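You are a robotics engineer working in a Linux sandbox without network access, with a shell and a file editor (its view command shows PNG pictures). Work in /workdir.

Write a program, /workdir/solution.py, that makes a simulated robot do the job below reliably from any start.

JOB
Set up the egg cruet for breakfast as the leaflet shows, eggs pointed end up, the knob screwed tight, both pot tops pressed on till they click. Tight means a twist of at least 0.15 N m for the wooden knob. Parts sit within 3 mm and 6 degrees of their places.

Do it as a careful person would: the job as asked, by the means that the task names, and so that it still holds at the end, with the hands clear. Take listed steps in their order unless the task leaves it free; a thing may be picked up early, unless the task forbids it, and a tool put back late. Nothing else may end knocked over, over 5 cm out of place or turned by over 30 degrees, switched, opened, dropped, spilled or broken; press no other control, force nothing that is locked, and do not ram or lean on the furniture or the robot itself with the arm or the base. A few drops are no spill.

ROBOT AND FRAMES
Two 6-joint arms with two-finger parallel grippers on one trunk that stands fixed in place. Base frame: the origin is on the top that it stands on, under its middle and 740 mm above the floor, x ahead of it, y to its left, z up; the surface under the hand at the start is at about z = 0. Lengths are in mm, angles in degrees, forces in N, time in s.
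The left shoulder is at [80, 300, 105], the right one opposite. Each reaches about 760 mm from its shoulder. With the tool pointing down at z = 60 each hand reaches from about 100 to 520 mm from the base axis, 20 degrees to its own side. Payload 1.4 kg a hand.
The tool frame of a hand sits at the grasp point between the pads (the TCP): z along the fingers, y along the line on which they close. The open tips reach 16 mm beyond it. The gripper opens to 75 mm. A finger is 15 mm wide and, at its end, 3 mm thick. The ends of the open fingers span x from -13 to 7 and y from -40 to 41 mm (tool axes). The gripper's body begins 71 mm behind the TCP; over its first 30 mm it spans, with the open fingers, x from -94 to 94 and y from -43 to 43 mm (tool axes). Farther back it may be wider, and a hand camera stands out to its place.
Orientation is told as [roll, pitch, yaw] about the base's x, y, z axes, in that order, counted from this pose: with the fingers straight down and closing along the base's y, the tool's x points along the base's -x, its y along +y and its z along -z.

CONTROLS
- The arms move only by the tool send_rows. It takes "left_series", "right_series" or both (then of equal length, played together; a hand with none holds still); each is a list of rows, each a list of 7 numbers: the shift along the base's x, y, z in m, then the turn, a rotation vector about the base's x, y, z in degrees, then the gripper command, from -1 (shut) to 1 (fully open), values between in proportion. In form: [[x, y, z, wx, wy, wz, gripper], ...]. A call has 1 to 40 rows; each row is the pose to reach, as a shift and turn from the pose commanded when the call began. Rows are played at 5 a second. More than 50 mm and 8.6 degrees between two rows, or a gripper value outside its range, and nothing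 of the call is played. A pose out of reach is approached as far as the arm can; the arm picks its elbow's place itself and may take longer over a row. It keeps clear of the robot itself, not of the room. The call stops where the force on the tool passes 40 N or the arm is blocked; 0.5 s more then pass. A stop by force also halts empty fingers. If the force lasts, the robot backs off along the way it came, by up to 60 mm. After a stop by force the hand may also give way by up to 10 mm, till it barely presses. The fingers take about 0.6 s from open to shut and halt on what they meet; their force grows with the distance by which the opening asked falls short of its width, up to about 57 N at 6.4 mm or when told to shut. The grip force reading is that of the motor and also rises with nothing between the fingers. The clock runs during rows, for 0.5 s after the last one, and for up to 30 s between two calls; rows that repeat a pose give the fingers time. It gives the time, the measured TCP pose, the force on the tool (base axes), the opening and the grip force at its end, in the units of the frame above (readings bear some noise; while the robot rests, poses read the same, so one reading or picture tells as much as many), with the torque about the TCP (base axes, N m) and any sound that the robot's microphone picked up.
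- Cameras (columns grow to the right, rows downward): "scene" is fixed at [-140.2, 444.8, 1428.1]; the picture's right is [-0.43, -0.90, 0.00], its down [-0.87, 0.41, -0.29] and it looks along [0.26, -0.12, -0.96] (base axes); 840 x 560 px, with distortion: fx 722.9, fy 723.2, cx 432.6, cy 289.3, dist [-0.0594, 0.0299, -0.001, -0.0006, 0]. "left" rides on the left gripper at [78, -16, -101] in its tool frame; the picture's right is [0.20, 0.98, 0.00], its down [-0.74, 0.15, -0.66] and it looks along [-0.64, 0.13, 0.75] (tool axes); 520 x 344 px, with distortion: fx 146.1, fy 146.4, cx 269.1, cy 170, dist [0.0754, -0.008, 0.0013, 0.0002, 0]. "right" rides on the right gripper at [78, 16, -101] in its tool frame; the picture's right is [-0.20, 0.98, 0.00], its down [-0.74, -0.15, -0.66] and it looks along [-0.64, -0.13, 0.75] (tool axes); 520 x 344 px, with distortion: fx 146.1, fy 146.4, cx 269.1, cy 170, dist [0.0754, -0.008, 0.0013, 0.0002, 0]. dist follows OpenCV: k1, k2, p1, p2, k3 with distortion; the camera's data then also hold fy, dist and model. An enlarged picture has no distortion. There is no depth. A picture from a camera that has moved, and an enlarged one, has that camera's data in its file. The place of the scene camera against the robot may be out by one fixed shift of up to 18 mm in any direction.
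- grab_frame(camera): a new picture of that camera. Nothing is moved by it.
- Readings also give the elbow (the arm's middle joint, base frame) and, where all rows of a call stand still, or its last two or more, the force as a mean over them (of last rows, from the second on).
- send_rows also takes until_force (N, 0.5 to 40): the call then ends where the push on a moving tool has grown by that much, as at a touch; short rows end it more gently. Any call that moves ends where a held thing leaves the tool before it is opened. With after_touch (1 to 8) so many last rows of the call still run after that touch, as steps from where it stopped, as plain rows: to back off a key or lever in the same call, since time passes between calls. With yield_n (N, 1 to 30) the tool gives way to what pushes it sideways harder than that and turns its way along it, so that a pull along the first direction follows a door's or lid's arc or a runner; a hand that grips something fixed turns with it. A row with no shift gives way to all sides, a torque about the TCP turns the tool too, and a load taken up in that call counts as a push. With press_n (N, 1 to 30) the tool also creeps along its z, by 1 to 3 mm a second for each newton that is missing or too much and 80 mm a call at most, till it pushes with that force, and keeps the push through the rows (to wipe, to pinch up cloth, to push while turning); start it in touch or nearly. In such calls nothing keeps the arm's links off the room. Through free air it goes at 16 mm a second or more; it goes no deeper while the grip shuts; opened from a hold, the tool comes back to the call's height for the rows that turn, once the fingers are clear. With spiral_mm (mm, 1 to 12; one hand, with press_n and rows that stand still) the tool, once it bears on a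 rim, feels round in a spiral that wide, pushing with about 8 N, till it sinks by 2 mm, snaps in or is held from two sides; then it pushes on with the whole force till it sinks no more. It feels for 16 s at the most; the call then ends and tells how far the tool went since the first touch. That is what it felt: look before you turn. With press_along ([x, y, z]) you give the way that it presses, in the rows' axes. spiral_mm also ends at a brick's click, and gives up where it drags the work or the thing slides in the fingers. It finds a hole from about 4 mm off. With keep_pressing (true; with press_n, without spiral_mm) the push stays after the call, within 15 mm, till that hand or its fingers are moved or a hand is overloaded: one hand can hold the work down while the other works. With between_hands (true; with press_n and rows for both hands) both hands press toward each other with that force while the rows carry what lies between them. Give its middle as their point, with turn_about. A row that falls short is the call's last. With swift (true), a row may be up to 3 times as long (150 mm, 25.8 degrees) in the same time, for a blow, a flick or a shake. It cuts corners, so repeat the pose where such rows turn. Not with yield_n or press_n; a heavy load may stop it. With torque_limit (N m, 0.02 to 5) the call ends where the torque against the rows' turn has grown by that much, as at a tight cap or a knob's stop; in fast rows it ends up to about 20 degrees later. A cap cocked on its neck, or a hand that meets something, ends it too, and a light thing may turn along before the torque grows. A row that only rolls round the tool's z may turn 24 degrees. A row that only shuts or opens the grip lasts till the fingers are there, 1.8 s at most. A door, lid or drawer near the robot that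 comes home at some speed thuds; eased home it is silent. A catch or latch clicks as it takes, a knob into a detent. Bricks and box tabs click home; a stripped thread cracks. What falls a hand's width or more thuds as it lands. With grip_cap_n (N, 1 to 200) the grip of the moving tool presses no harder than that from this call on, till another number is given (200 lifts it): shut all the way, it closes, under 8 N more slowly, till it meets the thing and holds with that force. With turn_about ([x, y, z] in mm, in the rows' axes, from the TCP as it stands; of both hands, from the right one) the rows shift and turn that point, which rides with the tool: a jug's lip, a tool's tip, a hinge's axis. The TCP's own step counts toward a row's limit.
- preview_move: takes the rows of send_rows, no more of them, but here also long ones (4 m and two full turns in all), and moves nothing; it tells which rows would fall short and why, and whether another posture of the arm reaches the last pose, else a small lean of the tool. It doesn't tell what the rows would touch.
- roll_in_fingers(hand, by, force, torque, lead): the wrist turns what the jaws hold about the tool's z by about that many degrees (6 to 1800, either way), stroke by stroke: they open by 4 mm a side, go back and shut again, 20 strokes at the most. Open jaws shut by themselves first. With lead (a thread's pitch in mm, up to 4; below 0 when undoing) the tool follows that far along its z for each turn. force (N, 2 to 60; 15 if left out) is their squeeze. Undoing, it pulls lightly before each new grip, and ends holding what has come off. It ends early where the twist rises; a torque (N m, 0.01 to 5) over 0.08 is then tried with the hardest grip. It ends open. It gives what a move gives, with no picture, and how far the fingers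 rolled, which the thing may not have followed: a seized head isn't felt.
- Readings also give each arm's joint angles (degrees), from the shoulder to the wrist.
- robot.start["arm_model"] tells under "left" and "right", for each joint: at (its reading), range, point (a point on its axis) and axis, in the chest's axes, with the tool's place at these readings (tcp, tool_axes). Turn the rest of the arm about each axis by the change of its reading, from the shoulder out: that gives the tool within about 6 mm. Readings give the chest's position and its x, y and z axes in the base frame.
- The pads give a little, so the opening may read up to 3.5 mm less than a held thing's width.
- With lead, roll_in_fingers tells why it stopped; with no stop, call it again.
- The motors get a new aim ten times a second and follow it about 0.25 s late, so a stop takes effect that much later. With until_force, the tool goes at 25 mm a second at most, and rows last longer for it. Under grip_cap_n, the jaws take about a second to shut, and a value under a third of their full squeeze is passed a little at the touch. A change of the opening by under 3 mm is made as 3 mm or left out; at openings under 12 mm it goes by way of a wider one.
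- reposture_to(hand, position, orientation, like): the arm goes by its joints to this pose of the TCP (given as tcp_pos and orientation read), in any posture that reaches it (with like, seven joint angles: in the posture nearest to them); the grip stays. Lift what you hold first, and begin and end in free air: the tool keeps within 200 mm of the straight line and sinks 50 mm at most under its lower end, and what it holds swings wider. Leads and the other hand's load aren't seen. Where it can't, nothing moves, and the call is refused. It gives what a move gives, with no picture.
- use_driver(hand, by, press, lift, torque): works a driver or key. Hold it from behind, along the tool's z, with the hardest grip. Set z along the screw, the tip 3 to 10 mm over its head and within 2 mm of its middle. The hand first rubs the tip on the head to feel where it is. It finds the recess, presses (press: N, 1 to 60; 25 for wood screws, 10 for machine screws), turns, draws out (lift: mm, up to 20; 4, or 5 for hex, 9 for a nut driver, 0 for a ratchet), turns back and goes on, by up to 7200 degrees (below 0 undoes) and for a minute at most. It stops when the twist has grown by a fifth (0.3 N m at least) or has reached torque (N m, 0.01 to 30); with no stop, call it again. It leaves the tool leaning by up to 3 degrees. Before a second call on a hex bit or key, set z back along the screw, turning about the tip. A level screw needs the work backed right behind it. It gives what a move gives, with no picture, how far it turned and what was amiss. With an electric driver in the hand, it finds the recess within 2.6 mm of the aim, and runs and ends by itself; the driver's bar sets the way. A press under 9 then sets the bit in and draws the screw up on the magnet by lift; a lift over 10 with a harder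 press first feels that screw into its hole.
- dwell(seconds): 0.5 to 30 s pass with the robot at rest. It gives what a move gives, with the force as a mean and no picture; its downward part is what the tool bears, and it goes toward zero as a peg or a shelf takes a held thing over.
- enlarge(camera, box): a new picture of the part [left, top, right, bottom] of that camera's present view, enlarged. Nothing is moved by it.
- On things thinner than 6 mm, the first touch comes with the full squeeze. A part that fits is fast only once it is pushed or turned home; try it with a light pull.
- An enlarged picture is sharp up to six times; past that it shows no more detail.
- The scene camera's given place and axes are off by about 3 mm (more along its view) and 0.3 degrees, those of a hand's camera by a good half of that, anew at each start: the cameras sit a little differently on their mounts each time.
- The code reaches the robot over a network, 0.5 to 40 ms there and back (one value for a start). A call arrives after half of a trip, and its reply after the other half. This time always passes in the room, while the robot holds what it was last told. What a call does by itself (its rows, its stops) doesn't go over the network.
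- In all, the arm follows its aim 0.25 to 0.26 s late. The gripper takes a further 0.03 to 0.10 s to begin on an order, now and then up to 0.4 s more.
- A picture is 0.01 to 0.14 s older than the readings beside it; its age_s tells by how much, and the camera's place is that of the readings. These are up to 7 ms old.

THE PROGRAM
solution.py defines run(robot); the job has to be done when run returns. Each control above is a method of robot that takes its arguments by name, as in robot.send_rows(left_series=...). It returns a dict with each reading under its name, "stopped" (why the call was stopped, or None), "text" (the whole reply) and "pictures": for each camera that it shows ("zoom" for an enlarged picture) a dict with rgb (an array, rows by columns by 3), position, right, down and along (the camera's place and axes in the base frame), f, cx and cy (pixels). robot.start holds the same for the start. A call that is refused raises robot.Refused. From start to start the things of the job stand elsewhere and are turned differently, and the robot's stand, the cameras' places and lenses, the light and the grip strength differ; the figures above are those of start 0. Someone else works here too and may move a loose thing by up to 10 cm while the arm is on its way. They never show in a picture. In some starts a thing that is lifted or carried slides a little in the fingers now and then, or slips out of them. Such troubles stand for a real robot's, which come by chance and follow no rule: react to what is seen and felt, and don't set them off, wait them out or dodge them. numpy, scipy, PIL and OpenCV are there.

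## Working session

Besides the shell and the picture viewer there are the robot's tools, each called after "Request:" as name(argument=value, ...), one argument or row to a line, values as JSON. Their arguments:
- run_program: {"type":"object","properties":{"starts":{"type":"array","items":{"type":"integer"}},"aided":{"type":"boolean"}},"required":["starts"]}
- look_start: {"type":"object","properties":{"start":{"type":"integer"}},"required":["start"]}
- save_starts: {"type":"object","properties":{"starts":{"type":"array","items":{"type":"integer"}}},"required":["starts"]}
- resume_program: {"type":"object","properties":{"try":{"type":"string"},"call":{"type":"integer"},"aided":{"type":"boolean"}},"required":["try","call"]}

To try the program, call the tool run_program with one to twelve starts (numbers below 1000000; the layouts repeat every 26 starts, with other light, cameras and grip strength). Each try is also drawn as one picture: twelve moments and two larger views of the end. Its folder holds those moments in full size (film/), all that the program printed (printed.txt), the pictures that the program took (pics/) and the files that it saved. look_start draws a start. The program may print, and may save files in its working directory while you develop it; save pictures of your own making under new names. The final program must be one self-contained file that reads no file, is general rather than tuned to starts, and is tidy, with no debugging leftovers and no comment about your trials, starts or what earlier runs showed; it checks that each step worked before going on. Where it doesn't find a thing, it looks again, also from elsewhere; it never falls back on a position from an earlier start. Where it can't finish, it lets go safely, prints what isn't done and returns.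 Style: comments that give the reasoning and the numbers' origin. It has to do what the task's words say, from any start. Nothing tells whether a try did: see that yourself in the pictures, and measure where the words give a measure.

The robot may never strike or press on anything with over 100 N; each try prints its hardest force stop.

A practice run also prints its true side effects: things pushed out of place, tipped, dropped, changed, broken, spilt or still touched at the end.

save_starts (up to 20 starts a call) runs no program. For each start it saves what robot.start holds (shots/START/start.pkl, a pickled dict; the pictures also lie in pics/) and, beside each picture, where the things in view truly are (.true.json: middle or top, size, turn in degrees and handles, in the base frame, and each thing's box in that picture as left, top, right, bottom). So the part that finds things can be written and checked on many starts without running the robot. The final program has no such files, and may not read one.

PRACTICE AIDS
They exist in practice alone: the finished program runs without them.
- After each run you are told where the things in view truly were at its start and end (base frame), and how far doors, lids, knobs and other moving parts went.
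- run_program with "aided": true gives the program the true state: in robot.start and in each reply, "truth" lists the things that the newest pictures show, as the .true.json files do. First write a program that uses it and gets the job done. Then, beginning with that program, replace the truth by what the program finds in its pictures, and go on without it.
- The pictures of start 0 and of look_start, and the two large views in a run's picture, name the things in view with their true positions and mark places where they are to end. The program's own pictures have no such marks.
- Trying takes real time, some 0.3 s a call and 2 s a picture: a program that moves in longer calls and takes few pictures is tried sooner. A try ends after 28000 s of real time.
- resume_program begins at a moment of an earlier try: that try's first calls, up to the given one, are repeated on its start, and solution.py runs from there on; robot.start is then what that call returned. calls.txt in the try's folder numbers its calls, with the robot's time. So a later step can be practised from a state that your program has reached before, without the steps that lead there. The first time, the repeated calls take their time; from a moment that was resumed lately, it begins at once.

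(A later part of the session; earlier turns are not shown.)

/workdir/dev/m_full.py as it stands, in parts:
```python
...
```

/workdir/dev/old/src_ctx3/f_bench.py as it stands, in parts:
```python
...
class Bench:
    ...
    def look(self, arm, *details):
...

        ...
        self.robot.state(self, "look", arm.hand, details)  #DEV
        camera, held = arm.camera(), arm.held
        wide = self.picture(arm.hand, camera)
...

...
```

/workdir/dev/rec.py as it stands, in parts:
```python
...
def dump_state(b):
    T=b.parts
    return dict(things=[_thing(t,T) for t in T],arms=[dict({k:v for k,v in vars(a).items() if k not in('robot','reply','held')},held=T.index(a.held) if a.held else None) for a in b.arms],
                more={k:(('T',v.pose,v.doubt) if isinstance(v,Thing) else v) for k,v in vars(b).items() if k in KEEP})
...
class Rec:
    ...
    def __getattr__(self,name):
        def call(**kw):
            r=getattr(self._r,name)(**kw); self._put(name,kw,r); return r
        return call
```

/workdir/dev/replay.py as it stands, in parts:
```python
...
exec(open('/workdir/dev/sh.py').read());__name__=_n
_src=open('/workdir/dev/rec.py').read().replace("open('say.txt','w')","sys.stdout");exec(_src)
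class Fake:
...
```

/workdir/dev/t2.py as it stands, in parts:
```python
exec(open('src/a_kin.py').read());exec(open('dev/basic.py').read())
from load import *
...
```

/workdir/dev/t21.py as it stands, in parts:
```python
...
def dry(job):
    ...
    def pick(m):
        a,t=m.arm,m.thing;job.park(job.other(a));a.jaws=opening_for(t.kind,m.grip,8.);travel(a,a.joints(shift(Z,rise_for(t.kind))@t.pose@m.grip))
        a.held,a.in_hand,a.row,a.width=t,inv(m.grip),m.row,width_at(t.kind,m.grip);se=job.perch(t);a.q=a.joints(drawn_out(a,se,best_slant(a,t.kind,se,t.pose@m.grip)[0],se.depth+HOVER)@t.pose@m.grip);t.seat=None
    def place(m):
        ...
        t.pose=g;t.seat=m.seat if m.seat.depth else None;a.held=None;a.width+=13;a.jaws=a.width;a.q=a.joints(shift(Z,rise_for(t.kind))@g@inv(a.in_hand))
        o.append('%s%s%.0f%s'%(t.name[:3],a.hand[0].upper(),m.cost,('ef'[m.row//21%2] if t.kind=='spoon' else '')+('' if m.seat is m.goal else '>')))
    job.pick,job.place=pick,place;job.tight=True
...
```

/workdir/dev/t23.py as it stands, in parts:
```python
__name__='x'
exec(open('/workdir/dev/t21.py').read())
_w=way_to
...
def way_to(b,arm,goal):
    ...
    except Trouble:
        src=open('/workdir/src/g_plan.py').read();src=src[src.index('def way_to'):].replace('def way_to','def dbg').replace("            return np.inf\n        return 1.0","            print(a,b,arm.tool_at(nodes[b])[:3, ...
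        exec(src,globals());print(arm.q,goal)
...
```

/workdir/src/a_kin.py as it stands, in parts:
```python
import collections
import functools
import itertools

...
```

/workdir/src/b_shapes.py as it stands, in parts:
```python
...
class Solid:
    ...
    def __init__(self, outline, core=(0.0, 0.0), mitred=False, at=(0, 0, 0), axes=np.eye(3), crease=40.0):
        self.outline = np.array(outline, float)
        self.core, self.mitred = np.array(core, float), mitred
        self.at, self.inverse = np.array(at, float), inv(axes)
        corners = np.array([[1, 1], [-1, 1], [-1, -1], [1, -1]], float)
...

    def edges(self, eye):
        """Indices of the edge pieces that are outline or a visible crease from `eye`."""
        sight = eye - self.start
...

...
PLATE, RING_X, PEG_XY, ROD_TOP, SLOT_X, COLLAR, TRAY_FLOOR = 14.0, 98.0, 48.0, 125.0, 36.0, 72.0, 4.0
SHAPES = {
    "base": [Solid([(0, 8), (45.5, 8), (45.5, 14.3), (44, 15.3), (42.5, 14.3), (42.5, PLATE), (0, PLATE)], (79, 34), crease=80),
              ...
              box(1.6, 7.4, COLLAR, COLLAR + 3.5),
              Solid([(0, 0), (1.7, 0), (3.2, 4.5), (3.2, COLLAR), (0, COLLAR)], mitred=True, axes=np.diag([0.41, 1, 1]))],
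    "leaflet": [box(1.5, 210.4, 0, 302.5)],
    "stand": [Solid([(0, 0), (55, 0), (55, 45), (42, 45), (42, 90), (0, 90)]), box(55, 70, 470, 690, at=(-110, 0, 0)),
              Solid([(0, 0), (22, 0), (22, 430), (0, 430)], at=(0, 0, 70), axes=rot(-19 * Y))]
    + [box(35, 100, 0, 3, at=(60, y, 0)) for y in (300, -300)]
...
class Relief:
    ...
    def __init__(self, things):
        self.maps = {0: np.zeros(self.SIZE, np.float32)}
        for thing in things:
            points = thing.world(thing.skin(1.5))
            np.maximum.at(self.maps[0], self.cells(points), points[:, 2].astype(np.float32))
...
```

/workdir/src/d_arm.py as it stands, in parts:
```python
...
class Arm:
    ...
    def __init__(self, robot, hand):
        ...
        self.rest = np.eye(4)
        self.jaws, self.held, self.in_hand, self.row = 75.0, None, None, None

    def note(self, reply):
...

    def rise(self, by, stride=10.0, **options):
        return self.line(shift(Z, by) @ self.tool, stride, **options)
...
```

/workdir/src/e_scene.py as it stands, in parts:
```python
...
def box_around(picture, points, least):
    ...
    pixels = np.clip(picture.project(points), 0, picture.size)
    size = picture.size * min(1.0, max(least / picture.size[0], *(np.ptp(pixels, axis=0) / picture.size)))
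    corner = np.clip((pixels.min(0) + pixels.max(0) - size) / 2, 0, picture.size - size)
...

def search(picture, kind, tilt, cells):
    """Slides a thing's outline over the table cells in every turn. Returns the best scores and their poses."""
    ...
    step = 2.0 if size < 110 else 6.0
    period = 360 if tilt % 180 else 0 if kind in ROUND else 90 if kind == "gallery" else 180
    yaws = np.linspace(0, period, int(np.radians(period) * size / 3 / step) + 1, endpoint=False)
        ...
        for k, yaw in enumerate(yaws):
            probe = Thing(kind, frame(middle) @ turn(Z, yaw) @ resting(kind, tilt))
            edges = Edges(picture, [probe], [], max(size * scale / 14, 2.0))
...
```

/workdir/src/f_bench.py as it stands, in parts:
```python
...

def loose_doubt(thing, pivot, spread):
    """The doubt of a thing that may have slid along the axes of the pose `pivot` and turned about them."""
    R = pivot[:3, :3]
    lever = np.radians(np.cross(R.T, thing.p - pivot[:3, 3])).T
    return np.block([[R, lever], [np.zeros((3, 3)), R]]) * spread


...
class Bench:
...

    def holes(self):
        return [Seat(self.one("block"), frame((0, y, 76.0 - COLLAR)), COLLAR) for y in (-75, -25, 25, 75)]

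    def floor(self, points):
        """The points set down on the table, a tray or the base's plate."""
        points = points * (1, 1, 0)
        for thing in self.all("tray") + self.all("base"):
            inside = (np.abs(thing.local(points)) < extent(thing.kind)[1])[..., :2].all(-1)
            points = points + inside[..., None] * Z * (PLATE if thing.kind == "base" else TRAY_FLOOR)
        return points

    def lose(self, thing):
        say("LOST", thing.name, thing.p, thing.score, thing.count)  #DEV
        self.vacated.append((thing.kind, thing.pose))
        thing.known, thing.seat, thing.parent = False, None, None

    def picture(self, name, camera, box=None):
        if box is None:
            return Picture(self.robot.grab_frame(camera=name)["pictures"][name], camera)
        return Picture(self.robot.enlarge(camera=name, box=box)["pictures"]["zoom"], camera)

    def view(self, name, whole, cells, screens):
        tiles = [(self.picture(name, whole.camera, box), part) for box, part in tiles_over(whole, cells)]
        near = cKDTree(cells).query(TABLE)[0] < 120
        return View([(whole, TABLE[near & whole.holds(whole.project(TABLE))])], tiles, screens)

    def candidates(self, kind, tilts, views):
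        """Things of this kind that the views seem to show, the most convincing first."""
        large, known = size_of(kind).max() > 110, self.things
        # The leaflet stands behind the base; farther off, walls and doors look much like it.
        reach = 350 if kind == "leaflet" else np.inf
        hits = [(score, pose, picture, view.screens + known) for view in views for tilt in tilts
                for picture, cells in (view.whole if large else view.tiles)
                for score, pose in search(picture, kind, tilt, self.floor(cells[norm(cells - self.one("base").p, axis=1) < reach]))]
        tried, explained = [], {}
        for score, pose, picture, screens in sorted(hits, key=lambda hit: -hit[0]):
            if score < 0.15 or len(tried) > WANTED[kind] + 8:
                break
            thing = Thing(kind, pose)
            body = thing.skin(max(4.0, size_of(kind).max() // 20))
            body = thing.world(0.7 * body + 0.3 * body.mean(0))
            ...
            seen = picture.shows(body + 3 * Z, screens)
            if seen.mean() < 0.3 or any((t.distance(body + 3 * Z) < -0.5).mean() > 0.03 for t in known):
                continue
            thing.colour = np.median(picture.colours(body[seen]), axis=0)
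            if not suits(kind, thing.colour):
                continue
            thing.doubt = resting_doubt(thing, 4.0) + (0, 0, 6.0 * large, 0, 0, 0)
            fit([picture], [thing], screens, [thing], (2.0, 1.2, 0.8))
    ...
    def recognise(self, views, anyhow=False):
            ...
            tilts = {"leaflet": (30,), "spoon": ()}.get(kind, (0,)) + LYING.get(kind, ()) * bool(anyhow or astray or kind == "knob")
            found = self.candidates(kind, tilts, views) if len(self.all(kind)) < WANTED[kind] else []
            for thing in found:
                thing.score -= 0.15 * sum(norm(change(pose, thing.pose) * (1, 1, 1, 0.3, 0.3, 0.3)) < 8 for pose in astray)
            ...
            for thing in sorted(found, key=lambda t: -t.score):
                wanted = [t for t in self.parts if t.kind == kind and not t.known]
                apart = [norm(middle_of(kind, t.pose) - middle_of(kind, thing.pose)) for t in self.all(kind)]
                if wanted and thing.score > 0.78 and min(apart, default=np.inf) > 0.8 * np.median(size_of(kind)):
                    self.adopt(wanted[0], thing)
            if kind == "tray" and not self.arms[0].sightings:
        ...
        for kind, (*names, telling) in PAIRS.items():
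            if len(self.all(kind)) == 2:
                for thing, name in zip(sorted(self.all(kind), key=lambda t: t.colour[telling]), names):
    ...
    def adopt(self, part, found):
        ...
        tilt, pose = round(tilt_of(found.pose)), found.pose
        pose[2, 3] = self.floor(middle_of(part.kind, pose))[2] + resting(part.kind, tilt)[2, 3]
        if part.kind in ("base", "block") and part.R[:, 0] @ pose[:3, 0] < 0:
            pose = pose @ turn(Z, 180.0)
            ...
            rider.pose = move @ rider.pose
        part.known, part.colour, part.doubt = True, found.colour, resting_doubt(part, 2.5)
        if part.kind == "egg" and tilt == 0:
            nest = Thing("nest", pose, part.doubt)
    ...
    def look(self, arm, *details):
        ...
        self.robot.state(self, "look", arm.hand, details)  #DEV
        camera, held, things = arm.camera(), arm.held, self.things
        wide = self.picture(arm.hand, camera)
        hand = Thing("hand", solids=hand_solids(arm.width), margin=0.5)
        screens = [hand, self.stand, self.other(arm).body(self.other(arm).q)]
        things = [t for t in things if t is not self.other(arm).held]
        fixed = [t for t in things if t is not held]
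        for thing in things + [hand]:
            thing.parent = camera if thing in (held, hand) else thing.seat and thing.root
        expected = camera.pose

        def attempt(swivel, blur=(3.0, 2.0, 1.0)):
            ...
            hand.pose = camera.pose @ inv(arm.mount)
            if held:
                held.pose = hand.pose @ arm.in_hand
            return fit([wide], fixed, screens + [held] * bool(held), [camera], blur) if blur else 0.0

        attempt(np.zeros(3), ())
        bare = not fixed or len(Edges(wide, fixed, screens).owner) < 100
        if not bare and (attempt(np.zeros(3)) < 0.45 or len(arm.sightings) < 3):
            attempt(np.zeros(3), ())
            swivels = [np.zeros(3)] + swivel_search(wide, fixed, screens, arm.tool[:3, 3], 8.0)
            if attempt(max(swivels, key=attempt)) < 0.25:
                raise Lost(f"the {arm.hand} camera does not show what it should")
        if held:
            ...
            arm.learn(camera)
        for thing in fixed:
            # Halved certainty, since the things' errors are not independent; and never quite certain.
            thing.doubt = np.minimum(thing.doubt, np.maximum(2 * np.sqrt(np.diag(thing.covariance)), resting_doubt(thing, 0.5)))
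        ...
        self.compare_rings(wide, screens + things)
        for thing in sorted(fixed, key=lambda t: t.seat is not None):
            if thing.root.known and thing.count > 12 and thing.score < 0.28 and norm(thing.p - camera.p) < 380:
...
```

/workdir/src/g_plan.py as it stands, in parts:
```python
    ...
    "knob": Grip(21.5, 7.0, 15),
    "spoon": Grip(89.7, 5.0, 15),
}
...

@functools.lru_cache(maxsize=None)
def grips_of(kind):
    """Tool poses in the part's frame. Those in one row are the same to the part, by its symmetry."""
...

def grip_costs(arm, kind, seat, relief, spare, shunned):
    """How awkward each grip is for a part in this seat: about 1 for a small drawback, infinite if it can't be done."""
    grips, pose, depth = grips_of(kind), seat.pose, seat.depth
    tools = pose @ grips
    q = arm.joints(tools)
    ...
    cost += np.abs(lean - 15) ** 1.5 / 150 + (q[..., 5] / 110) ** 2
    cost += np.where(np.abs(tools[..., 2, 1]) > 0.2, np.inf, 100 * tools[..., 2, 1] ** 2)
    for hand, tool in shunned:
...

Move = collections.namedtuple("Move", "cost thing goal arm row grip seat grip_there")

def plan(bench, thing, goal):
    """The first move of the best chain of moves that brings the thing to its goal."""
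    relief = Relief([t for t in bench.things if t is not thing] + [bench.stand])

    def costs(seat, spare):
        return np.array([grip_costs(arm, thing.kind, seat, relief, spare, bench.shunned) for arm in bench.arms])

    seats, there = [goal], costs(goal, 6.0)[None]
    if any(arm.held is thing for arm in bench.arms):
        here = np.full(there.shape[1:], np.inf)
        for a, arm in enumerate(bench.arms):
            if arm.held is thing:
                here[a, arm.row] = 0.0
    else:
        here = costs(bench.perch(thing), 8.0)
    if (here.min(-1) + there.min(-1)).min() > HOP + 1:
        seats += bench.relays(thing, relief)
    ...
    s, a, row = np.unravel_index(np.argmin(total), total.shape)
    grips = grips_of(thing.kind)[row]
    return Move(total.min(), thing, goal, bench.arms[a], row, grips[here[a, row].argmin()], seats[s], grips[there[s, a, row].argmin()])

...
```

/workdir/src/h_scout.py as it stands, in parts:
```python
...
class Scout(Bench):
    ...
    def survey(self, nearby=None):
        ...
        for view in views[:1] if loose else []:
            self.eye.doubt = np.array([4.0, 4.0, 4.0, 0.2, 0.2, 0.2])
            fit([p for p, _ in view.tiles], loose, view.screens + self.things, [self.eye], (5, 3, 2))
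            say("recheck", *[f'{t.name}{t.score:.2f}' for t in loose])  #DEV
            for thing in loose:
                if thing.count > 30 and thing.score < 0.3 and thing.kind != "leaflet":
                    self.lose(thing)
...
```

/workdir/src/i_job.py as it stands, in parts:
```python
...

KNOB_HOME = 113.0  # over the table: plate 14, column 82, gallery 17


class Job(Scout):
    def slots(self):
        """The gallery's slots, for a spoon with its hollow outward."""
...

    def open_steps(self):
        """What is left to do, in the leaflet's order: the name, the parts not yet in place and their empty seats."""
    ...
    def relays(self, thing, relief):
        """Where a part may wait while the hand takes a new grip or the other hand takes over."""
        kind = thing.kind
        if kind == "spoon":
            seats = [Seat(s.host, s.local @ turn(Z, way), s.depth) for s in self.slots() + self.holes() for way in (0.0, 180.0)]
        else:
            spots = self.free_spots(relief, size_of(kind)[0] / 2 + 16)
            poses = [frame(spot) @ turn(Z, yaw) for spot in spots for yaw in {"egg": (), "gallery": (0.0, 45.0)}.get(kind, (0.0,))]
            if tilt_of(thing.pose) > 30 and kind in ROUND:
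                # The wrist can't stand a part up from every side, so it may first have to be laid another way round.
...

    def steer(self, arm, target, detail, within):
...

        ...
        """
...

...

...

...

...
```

```bash
cd /workdir; cp -r src dev/old/src_run22; python - <<'E'
def edit(p,*pairs):
    s=open(p).read()
    for a,b in zip(pairs[::2],pairs[1::2]):
        assert s.count(a)==1,(p,a,s.count(a));s=s.replace(a,b)
    open(p,'w').write(s)
open('dev/ed.py','w').write('''def edit(p,*pairs):
    p='/workdir/'+p;s=open(p).read()
    for a,b in zip(pairs[::2],pairs[1::2]):
        assert s.count(a)==1,(p,a,s.count(a));s=s.replace(a,b)
    open(p,'w').write(s)
''')
edit('src/a_kin.py','import collections\n','import collections\nimport copy\n')
edit('src/b_shapes.py',
'''        self.core, self.mitred = np.array(core, float), mitred
''','''        self.core, self.mitred, self.crease = np.array(core, float), mitred, crease
''',
'''    def edges(self, eye):
''','''    def carried(self, pose):
        return Solid(self.outline, self.core, self.mitred, carry(pose, [self.at])[0], pose[:3, :3] @ inv(self.inverse), self.crease)

    def edges(self, eye):
''')
edit('src/d_arm.py',
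'''        self.jaws, self.held, self.in_hand, self.row = 75.0, None, None, None
''','''        self.jaws, self.held, self.in_hand, self.album = 75.0, None, None, []
''',
'''    def rise(self, by''','''    def settle(self, target):
        """Comes down on a nearby pose from 6 mm above it, the first joint always from the same side.

        The joints stick and the gears have play; arriving alike each time, they also err alike.
        """
        start = self.tool
        way = change(start, shift(Z, 6.0) @ target)
        rows = int(max(norm(way[:3]) / 10, norm(way[3:]) / 5)) + 2
        lead = moved(start, np.outer(np.arange(1, rows + 1) / rows, way))
        path = self.joints(np.r_[lead, shift(Z, (6, 5, 3.7, 2.5, 1.3, 0.4, 0)) @ target])
        path[rows - 1:rows + 2, 0] += (0.7, 0.35, 0.1)
        return self.play(path)

    def rise(self, by''')
edit('src/e_scene.py',
'''*(np.ptp(pixels, axis=0) / picture.size)))''','''*(1.15 * np.ptp(pixels, axis=0) / picture.size)))''',
'''def search(picture, kind, tilt, cells):''','''def search(picture, kind, solids, tilt, cells):''',
'''    period = 360 if tilt % 180 else''','''    period = 360 if tilt % 180 or solids != SHAPES[kind] else''',
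'''probe = Thing(kind, frame(middle) @ turn(Z, yaw) @ resting(kind, tilt))''','''probe = Thing(kind, frame(middle) @ turn(Z, yaw) @ resting(kind, tilt), solids=solids)''')
edit('src/f_bench.py',
'''        if held:
            held.doubt = loose_doubt(held, hand.pose, (1.0, 0.3, 1.0) + LOOSENESS.get(held.kind, (0.7, 3.0, 0.0)))
''','',
'''        things = [t for t in things if t is not self.other(arm).held]
        fixed = [t for t in things if t is not held]
        for thing in things + [hand]:
            thing.parent = camera if thing in (held, hand) else thing.seat and thing.root
''','''        things = [t for t in self.things if t not in (held, self.other(arm).held)]
        for thing in things + screens:
            thing.parent = camera if thing in (held, hand) else thing.seat and thing.root
''',
'''camera, held, things = arm.camera(), arm.held, self.things''','''camera, held = arm.camera(), arm.held''',
'''self.other(arm).body(self.other(arm).q)]
''','''self.other(arm).body(self.other(arm).q)] + [held] * bool(held)
''',
'''fit([wide], fixed, screens + [held] * bool(held), [camera], blur)''','''fit([wide], things, screens, [camera], blur)''',
'''        bare = not fixed or len(Edges(wide, fixed, screens).owner) < 100
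        if not bare and (attempt(np.zeros(3)) < 0.45 or len(arm.sightings) < 3):
            attempt(np.zeros(3), ())
            swivels = [np.zeros(3)] + swivel_search(wide, fixed, screens, arm.tool[:3, 3], 8.0)
            if attempt(max(swivels, key=attempt)) < 0.25:
''','''        bare, novice = not things or len(Edges(wide, things, screens).owner) < 100, len(arm.sightings) < 3
        if not bare and (novice or attempt(np.zeros(3)) < 0.45):
            attempt(np.zeros(3), ())
            swivels = [np.zeros(3)] + swivel_search(wide, things, screens, arm.tool[:3, 3], 8.0 if novice else 2.0)
            if attempt(max(swivels, key=attempt)) < 0.25 and novice:
''',
'''        for thing in fixed:
            # Halved''','''        for thing in things:
            # Halved''',
'''        if held:
            if held.score < 0.55:
                held.doubt = 4 * held.doubt
                hunt(pictures, held, screens + fixed)
            say("  held", "%.2f" % held.score, "slid", change(arm.in_hand, inv(arm.tool) @ held.pose), arm.width)  #DEV
            arm.in_hand = inv(arm.tool) @ held.pose
        self.robot.fitted(pictures, things, screens)  #DEV
''','''        if held:
            gauge(arm, pictures[-1])
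        self.robot.fitted(pictures, things + [held] * bool(held), screens)  #DEV
''',
'''sorted(fixed, key=lambda t: t.seat is not None)''','''sorted(things, key=lambda t: t.seat is not None)''',
'''def loose_doubt(thing, pivot, spread):
    """The doubt of a thing that may have slid along the axes of the pose `pivot` and turned about them."""
    R = pivot[:3, :3]
    lever = np.radians(np.cross(R.T, thing.p - pivot[:3, 3])).T
    return np.block([[R, lever], [np.zeros((3, 3)), R]]) * spread
''','''def gauge(arm, picture):
    """Finds how the held part sits in the fingers, unless the picture shows it just as before.

    A bright part mirrors what it nears, and edges behind it then pass for its own. So only the first three
    pictures of a grip count, and they count together, as the part stays while the background changes.
    """
    picture = copy.copy(picture)
    picture.camera = Thing("camera", arm.mount)
    part, hand = Thing(arm.held.kind, arm.in_hand), Thing("hand", solids=hand_solids(arm.width), margin=0.5)
    doubt = np.eye(6)
    doubt[:3, 3:] = np.radians(np.cross(np.eye(3), part.p)).T
    doubt *= (1.0, 0.3, 1.0) + LOOSENESS.get(part.kind, (0.7, 3.0, 0.0))
    part.doubt = doubt / 1000
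    unmoved = fit([picture], [part], [hand], [part], (0.8,))
    part.doubt = doubt * (4 if unmoved < 0.3 else 1.5)
    hunt([picture], part, [hand])
    arm.held.score, arm.held.count = max(part.score, unmoved), part.count
    say("  held %.2f %.2f" % (unmoved, part.score), "SLID" * int(part.score > unmoved + 0.07), change(arm.in_hand, part.pose), arm.width)  #DEV
    if part.score > unmoved + 0.07:
        arm.album, arm.in_hand = [], part.pose
    if len(arm.album) < 3:
        arm.album.append(picture)
        part.pose, part.doubt = arm.in_hand, doubt
        fit(arm.album, [part], [hand], [part], (3.0, 2.5, 1.5, 0.8))
        arm.in_hand = part.pose
    arm.held.pose = arm.tool @ arm.in_hand
''')
edit('src/g_plan.py',
'''def grip_costs(arm, kind, seat, relief, spare, shunned):''','''def grip_costs(arm, kind, grips, seat, relief, spare, shunned):''',
'''    grips, pose, depth = grips_of(kind), seat.pose, seat.depth
''','''    pose, depth = seat.pose, seat.depth
''',
'''    relief = Relief([t for t in bench.things if t is not thing] + [bench.stand])

    def costs(seat, spare):
        return np.array([grip_costs(arm, thing.kind, seat, relief, spare, bench.shunned) for arm in bench.arms])

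    seats, there = [goal], costs(goal, 6.0)[None]
    if any(arm.held is thing for arm in bench.arms):
        here = np.full(there.shape[1:], np.inf)
        for a, arm in enumerate(bench.arms):
            if arm.held is thing:
                here[a, arm.row] = 0.0
    else:
        here = costs(bench.perch(thing), 8.0)
''','''    relief, grips = Relief([t for t in bench.things if t is not thing] + [bench.stand]), grips_of(thing.kind)

    def costs(seat, spare):
        return np.array([grip_costs(arm, thing.kind, grips, seat, relief, spare, bench.shunned) for arm in bench.arms])

    here = np.full((2,) + grips.shape[:2], np.inf)
    for a, arm in enumerate(bench.arms):
        if arm.held is thing:
            # The grip as it truly is takes the place of the one most like it.
            row, column = np.unravel_index(np.argmin(norm(rotvec(grips @ arm.in_hand), axis=-1)), grips.shape[:2])
            grips[row], here[a, row] = grips[row] @ inv(arm.in_hand @ grips[row, column]), 0.0
    if np.isinf(here).all():
        here = costs(bench.perch(thing), 8.0)
    seats, there = [goal], costs(goal, 6.0)[None]
''',
'''    grips = grips_of(thing.kind)[row]
    return Move(total.min(), thing, goal, bench.arms[a], row, grips[here[a, row].argmin()], seats[s], grips[there[s, a, row].argmin()])''',
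'''    return Move(total.min(), thing, goal, bench.arms[a], grips[row, here[a, row].argmin()], seats[s], grips[row, there[s, a, row].argmin()])''',
'"cost thing goal arm row grip seat grip_there"','"cost thing goal arm grip seat grip_there"',
'''@functools.lru_cache(maxsize=None)
def grips_of''','def grips_of')
edit('dev/rec.py',"('robot','reply','held')","('robot','reply','held','album')")
E
cat > dev/t26.py <<'E'
# offline test of gauge on the first looks of each spoon grip
exec(open('/workdir/dev/replay.py').read())
ims=[];lab=[]
def crop(pic,pose,c0):
    c=pic.camera;f=1300.;u=(grid(range(150),range(130))[:,::-1]-(65,60))/f+c0
    rgb=cv2.remap(pic.rgb,(u*pic.f+pic.centre).reshape(150,130,2).astype(np.float32),None,cv2.INTER_CUBIC)
    return overlay(Picture(dict(rgb=rgb,f=f,cx=65.5-c0[0]*f,cy=60.5-c0[1]*f),c),[Thing('spoon',pose)],[],sp=4,gamma=.75,col=(0,255,0))
def say(*a): log.append(a[0][7:]+a[1][:1])
for run in sys.argv[1:]:
    S=open(rundir(run)+'/say.txt').read().splitlines();L,P=load(run);name='';G=[]
    for l in S:
        w=l.split()
        if w[1]=='MOVE': name=w[2]
        if name=='spoon' and w[1]=='shut': G.append([])
        if name=='spoon' and w[1]=='sink': G[-1].append(None)
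        if name=='spoon' and w[1]=='held' and None not in G[-1]: G[-1].append(int(w[0]))
    for g in G:
        g=[x for x in g if x][:8];job,(h,_)=at(run,g[0]);arm=job.arms[h=='right'];arm.album=[];log=[];cam=Thing('camera',arm.mount);pics=[Picture(P[n],cam) for n in g]
        for p in pics: gauge(arm,p)
        hand=Thing("hand", solids=hand_solids(arm.width), margin=0.5);fl=[]
        for a in(0.,180.):
            t=Thing('spoon',arm.in_hand@turn(Z,a));d=np.eye(6);d[:3,3:]=np.radians(np.cross(np.eye(3),t.p)).T;t.doubt=d*(4,1,4,5,5,5);hunt(pics[:1],t,[hand]);fl.append(t.score)
        print(run,g[0],'|'.join(log),'flip',np.array(fl))
        v=cam.local(arm.in_hand[:3,3])
        for n,p in list(zip(g,pics))[:3]: ims.append(crop(p,arm.in_hand,v[:2]/v[2]));lab.append(str(n))
out(ims,9,1,lab)
E
export OMP_NUM_THREADS=1; rm -f dev/v/a.png; time python dev/t26.py 22_0 22_8 22_16 22_27
```

```text
22_0 934 0.68 0.78S|0.49 0.62S|0.57 0.58|0.55 0.58|0.58 0.59|0.56 0.58|0.57 0.58|0.57 0.61 flip [0.78 0.75]
22_0 985 0.47 0.58S|0.67 0.70|0.68 0.71|0.67 0.68|0.67 0.69|0.67 0.66|0.66 0.66 flip [0.58 0.5 ]
22_0 1027 0.14 0.70S|0.49 0.63S|0.62 0.65|0.60 0.59|0.56 0.56|0.59 0.59|0.57 0.57|0.58 0.57 flip [0.7 0.7]
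22_8 887 0.29 0.77S|0.55 0.63S|0.59 0.61|0.60 0.61|0.62 0.61|0.63 0.62|0.56 0.59|0.60 0.60 flip [0.78 0.75]
22_8 1037 0.51 0.62S|0.60 0.65|0.54 0.60|0.61 0.62|0.61 0.63|0.55 0.64S|0.67 0.65|0.58 0.57 flip [0.63 0.68]
22_8 1211 0.48 0.55S|0.10 0.71S|0.54 0.57|0.46 0.61S|0.07 0.17S|0.15 0.33S|0.30 0.29|0.31 0.29 flip [0.34 0.38]
22_16 896 0.11 0.78S|0.66 0.68|0.66 0.69|0.68 0.68|0.67 0.69 flip [0.78 0.72]
22_16 935 0.33 0.63S|0.61 0.63|0.68 0.74|0.72 0.73|0.68 0.72|0.67 0.71|0.66 0.73|0.64 0.69 flip [0.66 0.67]
22_16 985 0.19 0.76S|0.67 0.68|0.60 0.63|0.65 0.66 flip [0.76 0.64]
22_16 1031 0.14 0.57S|0.60 0.64|0.61 0.62 flip [0.56 0.54]
22_16 1060 0.42 0.66S|0.62 0.69|0.64 0.67|0.64 0.65|0.64 0.67|0.66 0.68|0.65 0.68|0.65 0.68 flip [0.66 0.62]
22_16 1117 0.47 0.67S|0.59 0.68S|0.66 0.65|0.66 0.67|0.68 0.68|0.67 0.67|0.69 0.69|0.69 0.70 flip [0.65 0.58]
22_27 906 0.10 0.74S|0.55 0.55|0.56 0.68S|0.61 0.63|0.59 0.58|0.57 0.54|0.63 0.61 flip [0.73 0.72]
22_27 1130 0.15 0.67S|0.48 0.51|0.50 0.53 flip [0.66 0.65]
real	0m25.309s
user	0m23.781s
sys	0m1.148s
```

View /workdir/dev/v/a.png

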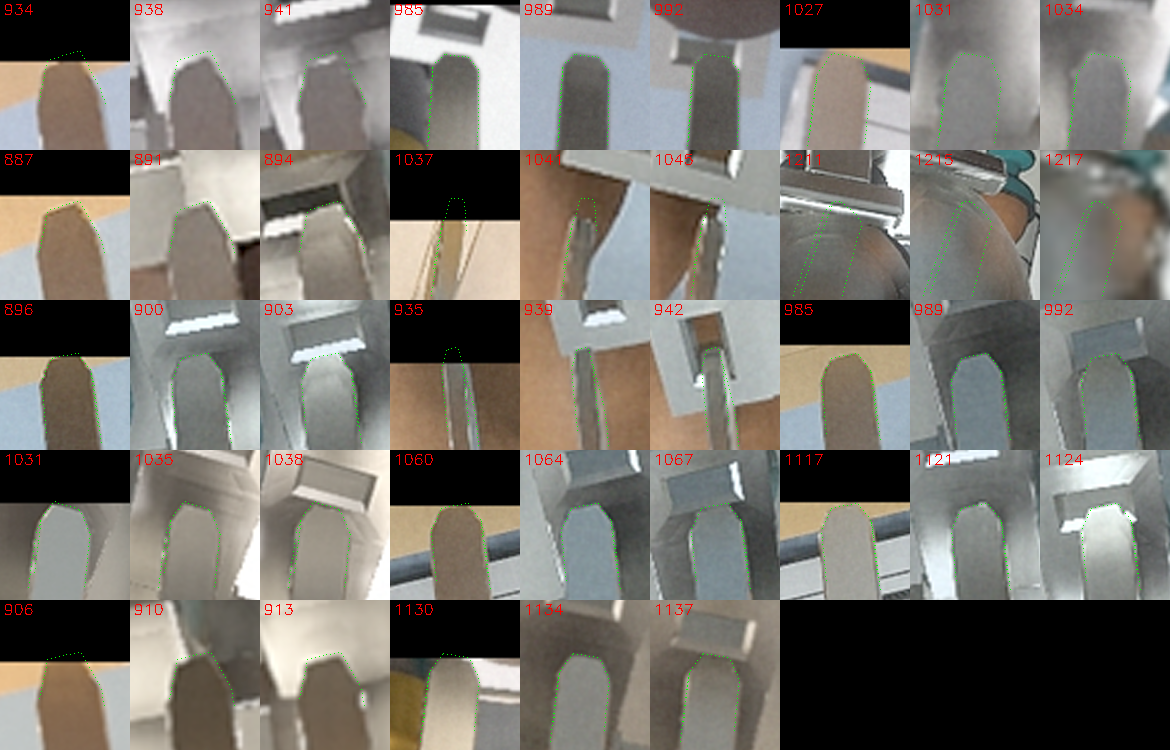

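```bash
cd /workdir; python - <<'E'
exec(open('dev/ed.py').read())
edit('src/b_shapes.py',
'''mitred=True, axes=np.diag([0.41, 1, 1]))],
''','''mitred=True, axes=np.diag([0.41, 1, 1]))]
    # The handle's tip is small but must find the slot, so it is listed thrice more to weigh in the fit.
    + [Solid([(0, 0), (1.7, 0), (3.2, 4.5), (0, 12)], mitred=True, axes=np.diag([0.41, 1, 1]), crease=179)] * 3,
''')
E
export OMP_NUM_THREADS=1; rm -f dev/v/a.png; python dev/t26.py 22_0 22_8 22_16 22_27 | cut -c1-100
```

```text
22_0 934 0.67 0.78S|0.51 0.62S|0.56 0.58|0.55 0.58|0.54 0.56|0.51 0.56|0.50 0.59S|0.58 0.61 flip [0.
22_0 985 0.44 0.58S|0.69 0.71|0.65 0.68|0.64 0.64|0.64 0.65|0.66 0.67|0.65 0.63 flip [0.59 0.52]
22_0 1027 0.14 0.68S|0.47 0.60S|0.59 0.62|0.55 0.56|0.55 0.58|0.57 0.59|0.55 0.53|0.54 0.55 flip [0.
22_8 887 0.29 0.77S|0.59 0.63|0.54 0.59|0.59 0.63|0.59 0.58|0.60 0.62|0.51 0.55|0.55 0.60 flip [0.78
22_8 1037 0.48 0.63S|0.54 0.60|0.52 0.59S|0.46 0.62S|0.63 0.64|0.55 0.61|0.62 0.63|0.57 0.57 flip [0
22_8 1211 0.46 0.56S|0.10 0.63S|0.53 0.55|0.43 0.57S|0.06 0.17S|0.16 0.20|0.12 0.21S|0.07 0.25S flip
22_16 896 0.10 0.77S|0.65 0.68|0.65 0.68|0.68 0.68|0.67 0.68 flip [0.78 0.71]
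22_16 935 0.36 0.69S|0.59 0.69S|0.67 0.68|0.68 0.72|0.68 0.68|0.66 0.68|0.65 0.68|0.65 0.68 flip [0.
22_16 985 0.18 0.75S|0.68 0.69|0.59 0.61|0.64 0.65 flip [0.75 0.65]
22_16 1031 0.14 0.58S|0.57 0.64|0.59 0.61 flip [0.59 0.53]
22_16 1060 0.39 0.67S|0.64 0.71|0.63 0.65|0.62 0.65|0.62 0.66|0.65 0.67|0.63 0.66|0.63 0.65 flip [0.
22_16 1117 0.44 0.63S|0.57 0.68S|0.63 0.64|0.64 0.65|0.68 0.68|0.65 0.66|0.68 0.66|0.69 0.71 flip [0
22_27 906 0.10 0.73S|0.53 0.56|0.56 0.63|0.57 0.59|0.56 0.57|0.52 0.53|0.54 0.58 flip [0.74 0.72]
22_27 1130 0.17 0.66S|0.51 0.53|0.50 0.51 flip [0.66 0.64]
```

View /workdir/dev/v/a.png

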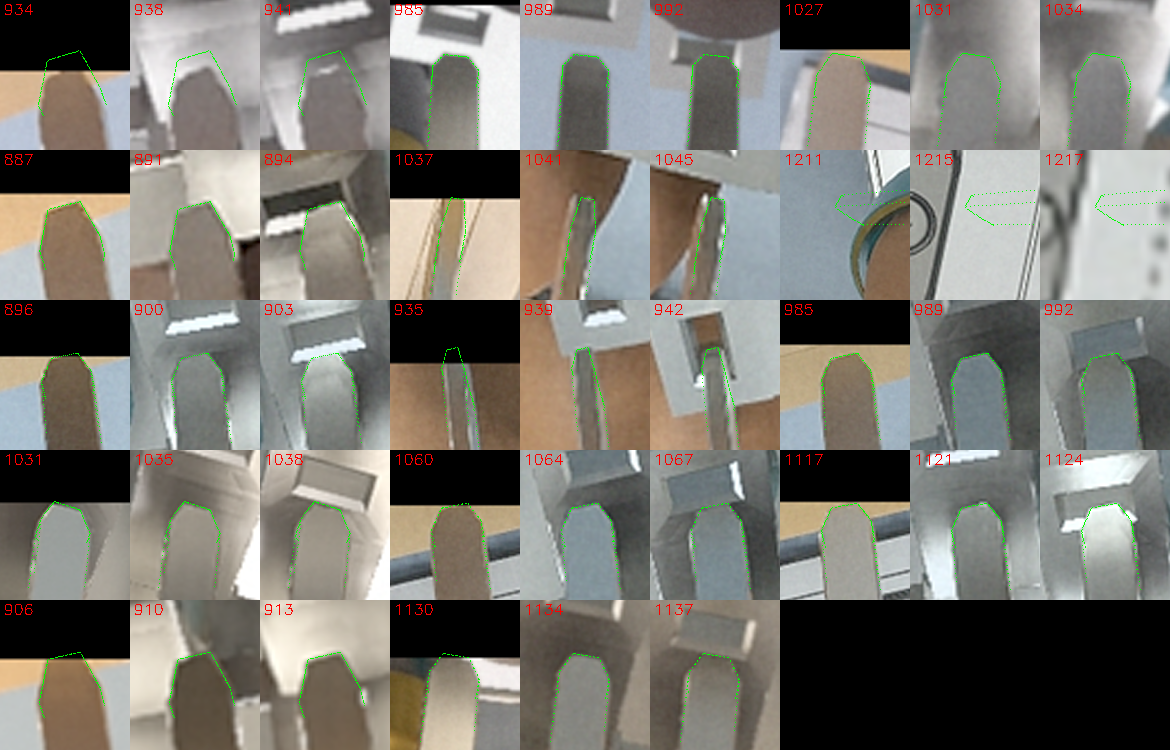

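```bash
cd /workdir; python - <<'E'
exec(open('dev/ed.py').read())
edit('src/f_bench.py',
'''int(part.score > unmoved + 0.07)''','''int(part.score > unmoved + 0.15 and len(arm.album) > 0)''',
'''    if part.score > unmoved + 0.07:''','''    if part.score > unmoved + 0.15 or not arm.album:''',
'''    def holes(self):
        return [Seat(self.one("block"), frame((0, y, 76.0 - COLLAR)), COLLAR) for y in (-75, -25, 25, 75)]
''','''    def holes(self):
        """The block's holes, for a spoon with its hollow toward the robot."""
        return [Seat(self.one("block"), frame((0, y, 76.0 - COLLAR)), COLLAR) for y in (-75, -25, 25, 75)]

    def steps(self):
        """The leaflet, picture by picture: a part's name and its seats."""
        base, white = self.one("base"), RING_X * np.sign(np.median(self.ring_shades or [1.0]))
        yield "column", [Seat(base, shift(Z, PLATE), ROD_TOP - PLATE)]
        yield "cup", [Seat(base, frame(p), 13.0) for p in grid((PEG_XY, -PEG_XY), (PEG_XY, -PEG_XY), PLATE)]
        yield "salt", [Seat(base, frame((white, 0, PLATE)), 9.2)]
        yield "pepper", [Seat(base, frame((-white, 0, PLATE)), 9.2)]
        yield "silver", [Seat(self.one("salt"), shift(Z, 46.0), 8.0)]
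        yield "gold", [Seat(self.one("pepper"), shift(Z, 46.0), 8.0)]
        yield "egg", [Seat(cup, shift(Z, 25.5), 19.5) for cup in self.parts if cup.kind == "cup"]
        yield "gallery", [Seat(base, shift(Z, 96.0), ROD_TOP - 96.0)]
        yield "knob", [Seat(base, shift(Z, KNOB_HOME), ROD_TOP - KNOB_HOME)]
        yield "spoon", [Seat(self.one("gallery"), turn(Z, 90.0 * k) @ frame((-SLOT_X, 0, 6.0 - COLLAR)), COLLAR) for k in range(4)]

    def racks(self, part):
        """The empty seats in which a part that can't stand by itself may wait."""
        if part.kind == "spoon":
            seats = dict(self.steps())["spoon"] + self.holes()
            seats = [Seat(s.host, s.local @ turn(Z, way), s.depth) for s in seats for way in (0.0, 180.0)]
        else:
            seats = [Seat(nest, np.eye(4), 12.0) for nest in self.all("nest") if part.kind == "egg"]
        return [s for s in seats if self.vacant(s, part)]

    def vacant(self, seat, part):
        return all(t is part or norm(t.p - seat.pose[:3, 3]) > 20 for t in self.all(part.kind))
''',
'''    def candidates(self, kind, tilts, views):
        """Things of this kind that the views seem to show, the most convincing first."""
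        large, known = size_of(kind).max() > 110, self.things
''','''    def candidates(self, part, tilts, views):
        """Where the views seem to show the part, with all that sits in it; the most convincing first."""
        kind, known, large = part.kind, self.things, size_of(part.kind).max() > 110
        riders = [t for t in self.parts if t.seat and t.root is part]
        solids = part.solids + [s.carried(inv(part.pose) @ t.pose) for t in riders for s in t.solids]
''',
'''        hits = [(score, pose, picture, view.screens + known) for view in views for tilt in tilts
                for picture, cells in (view.whole if large else view.tiles)
                for score, pose in search(picture, kind, tilt, self.floor(cells[norm(cells - self.one("base").p, axis=1) < reach]))]
        tried, explained = [], {}
        for score, pose, picture, screens in sorted(hits, key=lambda hit: -hit[0]):
            if score < 0.15 or len(tried) > WANTED[kind] + 8:
                break
            thing = Thing(kind, pose)
''','''        # What has gone astray may also sit in a seat.
        seats = [s for s in dict(self.steps()).get(part.name, []) if self.vacant(s, part)] + self.racks(part)
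        seats = [s for s in seats if s.host.root.known and any(k == kind for k, _ in self.vacated)]
        hits, tried, explained = [], [], {}
        for view in views:
            for picture, cells in view.whole if large else view.tiles:
                cells = self.floor(cells[norm(cells - self.one("base").p, axis=1) < reach])
                hits += [(*hit, None, picture, view.screens + known) for tilt in tilts for hit in search(picture, kind, solids, tilt, cells)]
                hits += [(1.0, s.pose, s, picture, view.screens + known) for s in seats if picture.holds(picture.project(s.pose[:3, 3]), 30)]
        for score, pose, seat, picture, screens in sorted(hits, key=lambda hit: -hit[0]):
            if score < 0.15 or len(tried) > WANTED[kind] + len(seats) + 8:
                break
            thing = Thing(kind, pose, solids=solids)
            thing.seat = seat
''',
'''            if seen.mean() < 0.3 or any((t.distance(body + 3 * Z) < -0.5).mean() > 0.03 for t in known):''',
'''            if seen.mean() < 0.3 or (not seat and any((t.distance(body + 3 * Z) < -0.5).mean() > 0.03 for t in known)):''',
'''            if not suits(kind, thing.colour):''','''            if not riders and not suits(kind, thing.colour):''',
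'''resting_doubt(thing, 4.0) + (0, 0, 6.0 * large, 0, 0, 0)''','''resting_doubt(thing, 1.0 if seat else 4.0) + (0, 0, 6.0 * large, 0, 0, 0)''',
'''            found = self.candidates(kind, tilts, views) if len(self.all(kind)) < WANTED[kind] else []
''','''            wanted = [t for t in self.parts if t.kind == kind and not t.known]
            found = self.candidates(wanted[0], tilts, views) if wanted else []
''',
'''                wanted = [t for t in self.parts if t.kind == kind and not t.known]
                apart''','''                apart''',
'''self.adopt(wanted[0], thing)''','''self.adopt(wanted.pop(0), thing)''',
'''        pose[2, 3] = self.floor(middle_of(part.kind, pose))[2] + resting(part.kind, tilt)[2, 3]
''','''        if not found.seat:
            pose[2, 3] = self.floor(middle_of(part.kind, pose))[2] + resting(part.kind, tilt)[2, 3]
        if part.kind == "tray":
            for thing in [t for t in self.things if found.distance(t.p + 2 * Z) < 0 and t.root.p[2] < 1]:
                thing.pose = shift(Z, TRAY_FLOOR) @ thing.pose
''',
'''        part.known, part.colour, part.doubt = True, found.colour, resting_doubt(part, 2.5)
        if part.kind == "egg" and tilt == 0:''','''        part.known, part.seat, part.colour, part.doubt = True, found.seat, found.colour, resting_doubt(part, 2.5)
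        if part.kind == "egg" and tilt == 0 and not part.seat:''',
'''            if len(self.all(kind)) == 2:''','''            if len(self.all(kind)) == 2 and not any(t.seat for t in self.all(kind)):''')
edit('src/b_shapes.py','SHAPES = {','KNOB_HOME = 113.0  # over the table: plate 14, column 82, gallery 17\nSHAPES = {')
edit('src/h_scout.py',
'''np.array([4.0, 4.0, 4.0, 0.2, 0.2, 0.2])''','''np.array([10.0, 10.0, 10.0, 0.4, 0.4, 0.4])''',
'''[self.eye], (5, 3, 2))''','''[self.eye], (10, 7, 5, 3, 2))''',
'''thing.score < 0.3 and thing.kind''','''thing.score < 0.2 and thing.kind''')
edit('src/g_plan.py','''    "spoon": Grip(89.7, 5.0, 15),''','''    "spoon": Grip(89.7, 5.0, 20),''',
'''    cost += np.where(np.abs(tools''','''    # Held by its faces, a spoon shows the camera only its edge.
    cost += 2.0 * (kind == "spoon") * np.abs(grips[..., 0, 1])
    cost += np.where(np.abs(tools''')
s=open('src/i_job.py').read()
s=s[:s.index('KNOB_HOME = 113')]+'class Job(Scout):\n'+s[s.index('    def open_steps'):]
a,b=s.index('        kind = thing.kind\n        if kind == "spoon":'),s.index('    def check(self')
s=s[:a]+'''        kind = thing.kind
        yaws = {"egg": (), "spoon": (), "gallery": (0.0, 45.0)}.get(kind, (0.0,))
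        poses = [frame(spot) @ turn(Z, yaw) for yaw in yaws for spot in self.free_spots(relief, size_of(kind)[0] / 2 + 16)]
        if tilt_of(thing.pose) > 30 and kind in ROUND:
            # The wrist can't stand a part up from every side, so it may first have to be laid another way round.
            poses += [frame(spot) @ turn(Z, 45.0 * k) @ resting(kind, LYING[kind][0])
                      for spot in self.free_spots(relief, size_of(kind)[2] / 2 + 22)[:6] for k in range(8)]
        return [Seat(self.table, pose) for pose in poses] + self.racks(thing)

    def steer(self, arm, target, detail, within):
        """Looks and corrects till the held part, or else the tool, is at target().

        Each correction lands only within half a millimetre or so; after several, a little more must do.
        """
        for attempt in range(8):
            self.look(arm, detail())
            self.check(arm)
            offset = arm.in_hand if arm.held else np.eye(4)
            miss = change(target(), arm.tool @ offset)
            say("  steer", miss)  #DEV
            if max(norm(miss[:2]), abs(miss[2]) / 2.5, norm(miss[3:]) / 2) < within + 0.2 * attempt:
                return
            arm.settle(target() @ inv(offset))
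        raise Trouble(f"the {arm.hand} hand does not come to its mark")

'''+s[b:]
open('src/i_job.py','w').write(s)
edit('src/i_job.py',
'''        arm.line(shift(Z, 1.0) @ thing.pose @ grip)
        self.steer(arm, lambda: shift(Z, 0.5) @ thing.pose @ grip, detail, 0.7 if kind == "egg" else 0.9)''',
'''        arm.settle(shift(Z, 0.5) @ thing.pose @ grip)
        self.steer(arm, lambda: shift(Z, 0.5) @ thing.pose @ grip, detail, 0.8 if kind == "egg" else 1.0)''',
'''arm.held, arm.in_hand, arm.row = thing, inv(arm.tool) @ thing.pose, move.row''','''arm.held, arm.in_hand, arm.album = thing, inv(arm.tool) @ thing.pose, []''',
'''        self.look(arm, detail())
        self.check(arm)
        say("  lifted"''','''        if kind == "spoon":
            # Loosely held it could follow its hole; now its long handle must not lever it round.
            arm.set_jaws(0.0, grip_cap_n=45)
        self.look(arm, detail())
        self.check(arm)
        say("  lifted"''',
'''best_slant(arm, kind, seat, seat.pose @ move.grip_there)[0]''','''best_slant(arm, kind, seat, seat.pose @ turn(Z, spin) @ inv(arm.in_hand))[0]''',
'''        def detail():
            return np.r_[''','''        def hover(height):
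            if tilt_of(move.grip_there @ arm.in_hand) > 8:
                raise Trouble(f"the {thing.name} has turned in the fingers")
            return goal(seat.depth + height)

        def detail():
            return np.r_[''',
'''arm.joints(goal(seat.depth + HOVER) @ inv(arm.in_hand)))
        self.steer(arm, lambda: goal(seat.depth + HOVER), detail, 5.0)
''','''arm.joints(hover(HOVER) @ inv(arm.in_hand)))
''',
'''            arm.line(goal(seat.depth + 5.0) @ inv(arm.in_hand))
            self.steer(arm, lambda: goal(seat.depth + 3.5), detail, 0.55 if seat.depth else 1.2)
''','''            self.steer(arm, lambda: hover(HOVER), detail, 7.0)
            arm.settle(hover(4.5) @ inv(arm.in_hand))
            self.steer(arm, lambda: hover(4.0), detail, 0.7 if seat.depth else 1.5)
''',
'''            if thing.p[2] < goal(short + 2.0)[2, 3]:
                break
''','''            if thing.p[2] < goal(short + 2.0)[2, 3]:
                break
            arm.rise(goal(seat.depth + HOVER + 2)[2, 3] - thing.p[2])
            arm.album = []
''',
'''                arm.line(way(height() - step) @ inv(way(height())) @ arm.tool, 4.0)
''','''                # While the part is still free, the step takes the last correction along.
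                arm.line(way(height() - step) @ (inv(arm.in_hand) if aimed > depth else inv(way(height())) @ arm.tool), 4.0)
''',
'''        arm.line(hold(arm, lean, 0.0))''','''        arm.settle(hold(arm, lean, 0.0))''',
'''hold(arm, lean, half), detail, 1.5)''','''hold(arm, lean, half), detail, 1.8)''',
'''"row", move.row,''','''"lean", round(np.degrees(np.arctan2(-move.grip[2,0],-move.grip[2,2]))), "yaw", round(yaw_of(move.grip)),''')
edit('dev/t21.py',"a.held,a.in_hand,a.row,a.width=t,inv(m.grip),m.row,","a.held,a.in_hand,a.width=t,inv(m.grip),","'ef'[m.row//21%2]","'ef'[int(abs(m.grip[0,1])>.7)]")
E
export OMP_NUM_THREADS=1; (python dev/t21.py 1 16 > /tmp/a.txt 2>&1 &  python dev/t21.py 0 8 > /tmp/b.txt 2>&1; wait); cat /tmp/a.txt /tmp/b.txt; python - <<'E'
exec(open('/workdir/dev/lib.py').read())
for run in('22_0','22_8','22_27'):
  L,P=load(run);T=[(n,kw,r) for n,name,kw,r,tag in L if 'torque_limit' in kw]
  for n,kw,r in T[-3:]:
    h='left' if 'left_series' in kw else 'right';print(run,n,len(kw[h+'_series']),L[n-1][3][h+'_wrist_torque'],r[h+'_wrist_torque'],r[h+'_gripper_force'],r['t']-L[n-1][3]['t'],str(r['stopped'])[:20])
E
grep -h TIGHTEN runs/022*/say.txt
```

```text
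1 50s colL0 cupL0 cupL0 cupL0 cupL0 salL0 pepR0 silL1 golL1 eggL4 eggL4 eggL4 eggL4 galL0 knoR6 spoR19e> spoL8e spoL15e> spoL6e spoR3e spoL2e
16 54s colL0 cupL0 cupL0 cupL0 cupL0 salR0 pepR0 silR1 golR1 eggL4 eggL4 eggL4 eggL4 galR0 knoR5 spoR20e> spoL6e spoR10e> spoL1e spoR1e spoR1e
0 47s colL0 cupL0 cupL0 cupL0 cupL0 salL0 pepR0 silL1 golL1 eggL4 eggL4 eggL4 eggL4 galL1 knoL0 spoR19e> spoL8e spoL8e spoR2e spoL2e
8 51s colL0 cupL0 cupL0 cupL0 cupL0 salL0 pepR0 silL1 golL1 eggL4 eggL4 eggL4 eggL4 galL1 knoL5 spoR19e> spoL7e spoL8e spoR3e spoL2e
22_0 879 20 [0.06, 0.2, 0.05] [0.12, 0.15, 0.11] 38.4 4.5 None
22_0 895 20 [-0.05, -0.19, 0.02] [-0.02, 0.21, -0.12] 37.9 4.100000000000023 stopped in row 16 (l
22_0 908 15 [-0.05, -0.16, 0.08] [0.05, 0.03, -0.12] 33.4 4.600000000000023 stopped in row 13 (l
22_8 840 20 [-0.11, -0.12, -0.02] [0.03, 0.29, 0.21] 37.7 4.5 None
22_8 850 20 [0.18, 0.19, 0.01] [0.07, 0.08, -0.19] 37.8 1.6999999999999318 stopped in row 4 (le
22_8 857 15 [-0.03, -0.05, 0.03] [0.01, 0.03, -0.05] 32.9 3.2999999999999545 stopped in row 9 (le
22_27 872 20 [0.06, 0.13, 0.0] [-0.03, 0.12, 0.08] 33.6 4.5 None
22_27 882 20 [0.03, -0.03, -0.03] [0.02, 0.01, -0.1] 33.2 3.7999999999999545 stopped in row 10 (l
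22_27 889 15 [0.02, 0.21, -0.03] [0.15, 0.16, -0.01] 32.5 3.0 stopped in row 7 (le
731 TIGHTEN left 5 80.0
701 TIGHTEN left 35 76.0
733 TIGHTEN left 10 80.0
681 TIGHTEN left 10 80.0
```

```bash
cd /workdir; python - <<'E'
exec(open('dev/ed.py').read())
edit('dev/rec.py','''        def call(**kw):
''','''        def call(**kw):
            assert self._n<1500,'too long'
''')
E
python dev/build.py m_full.py
```

```text
1914 lines
```

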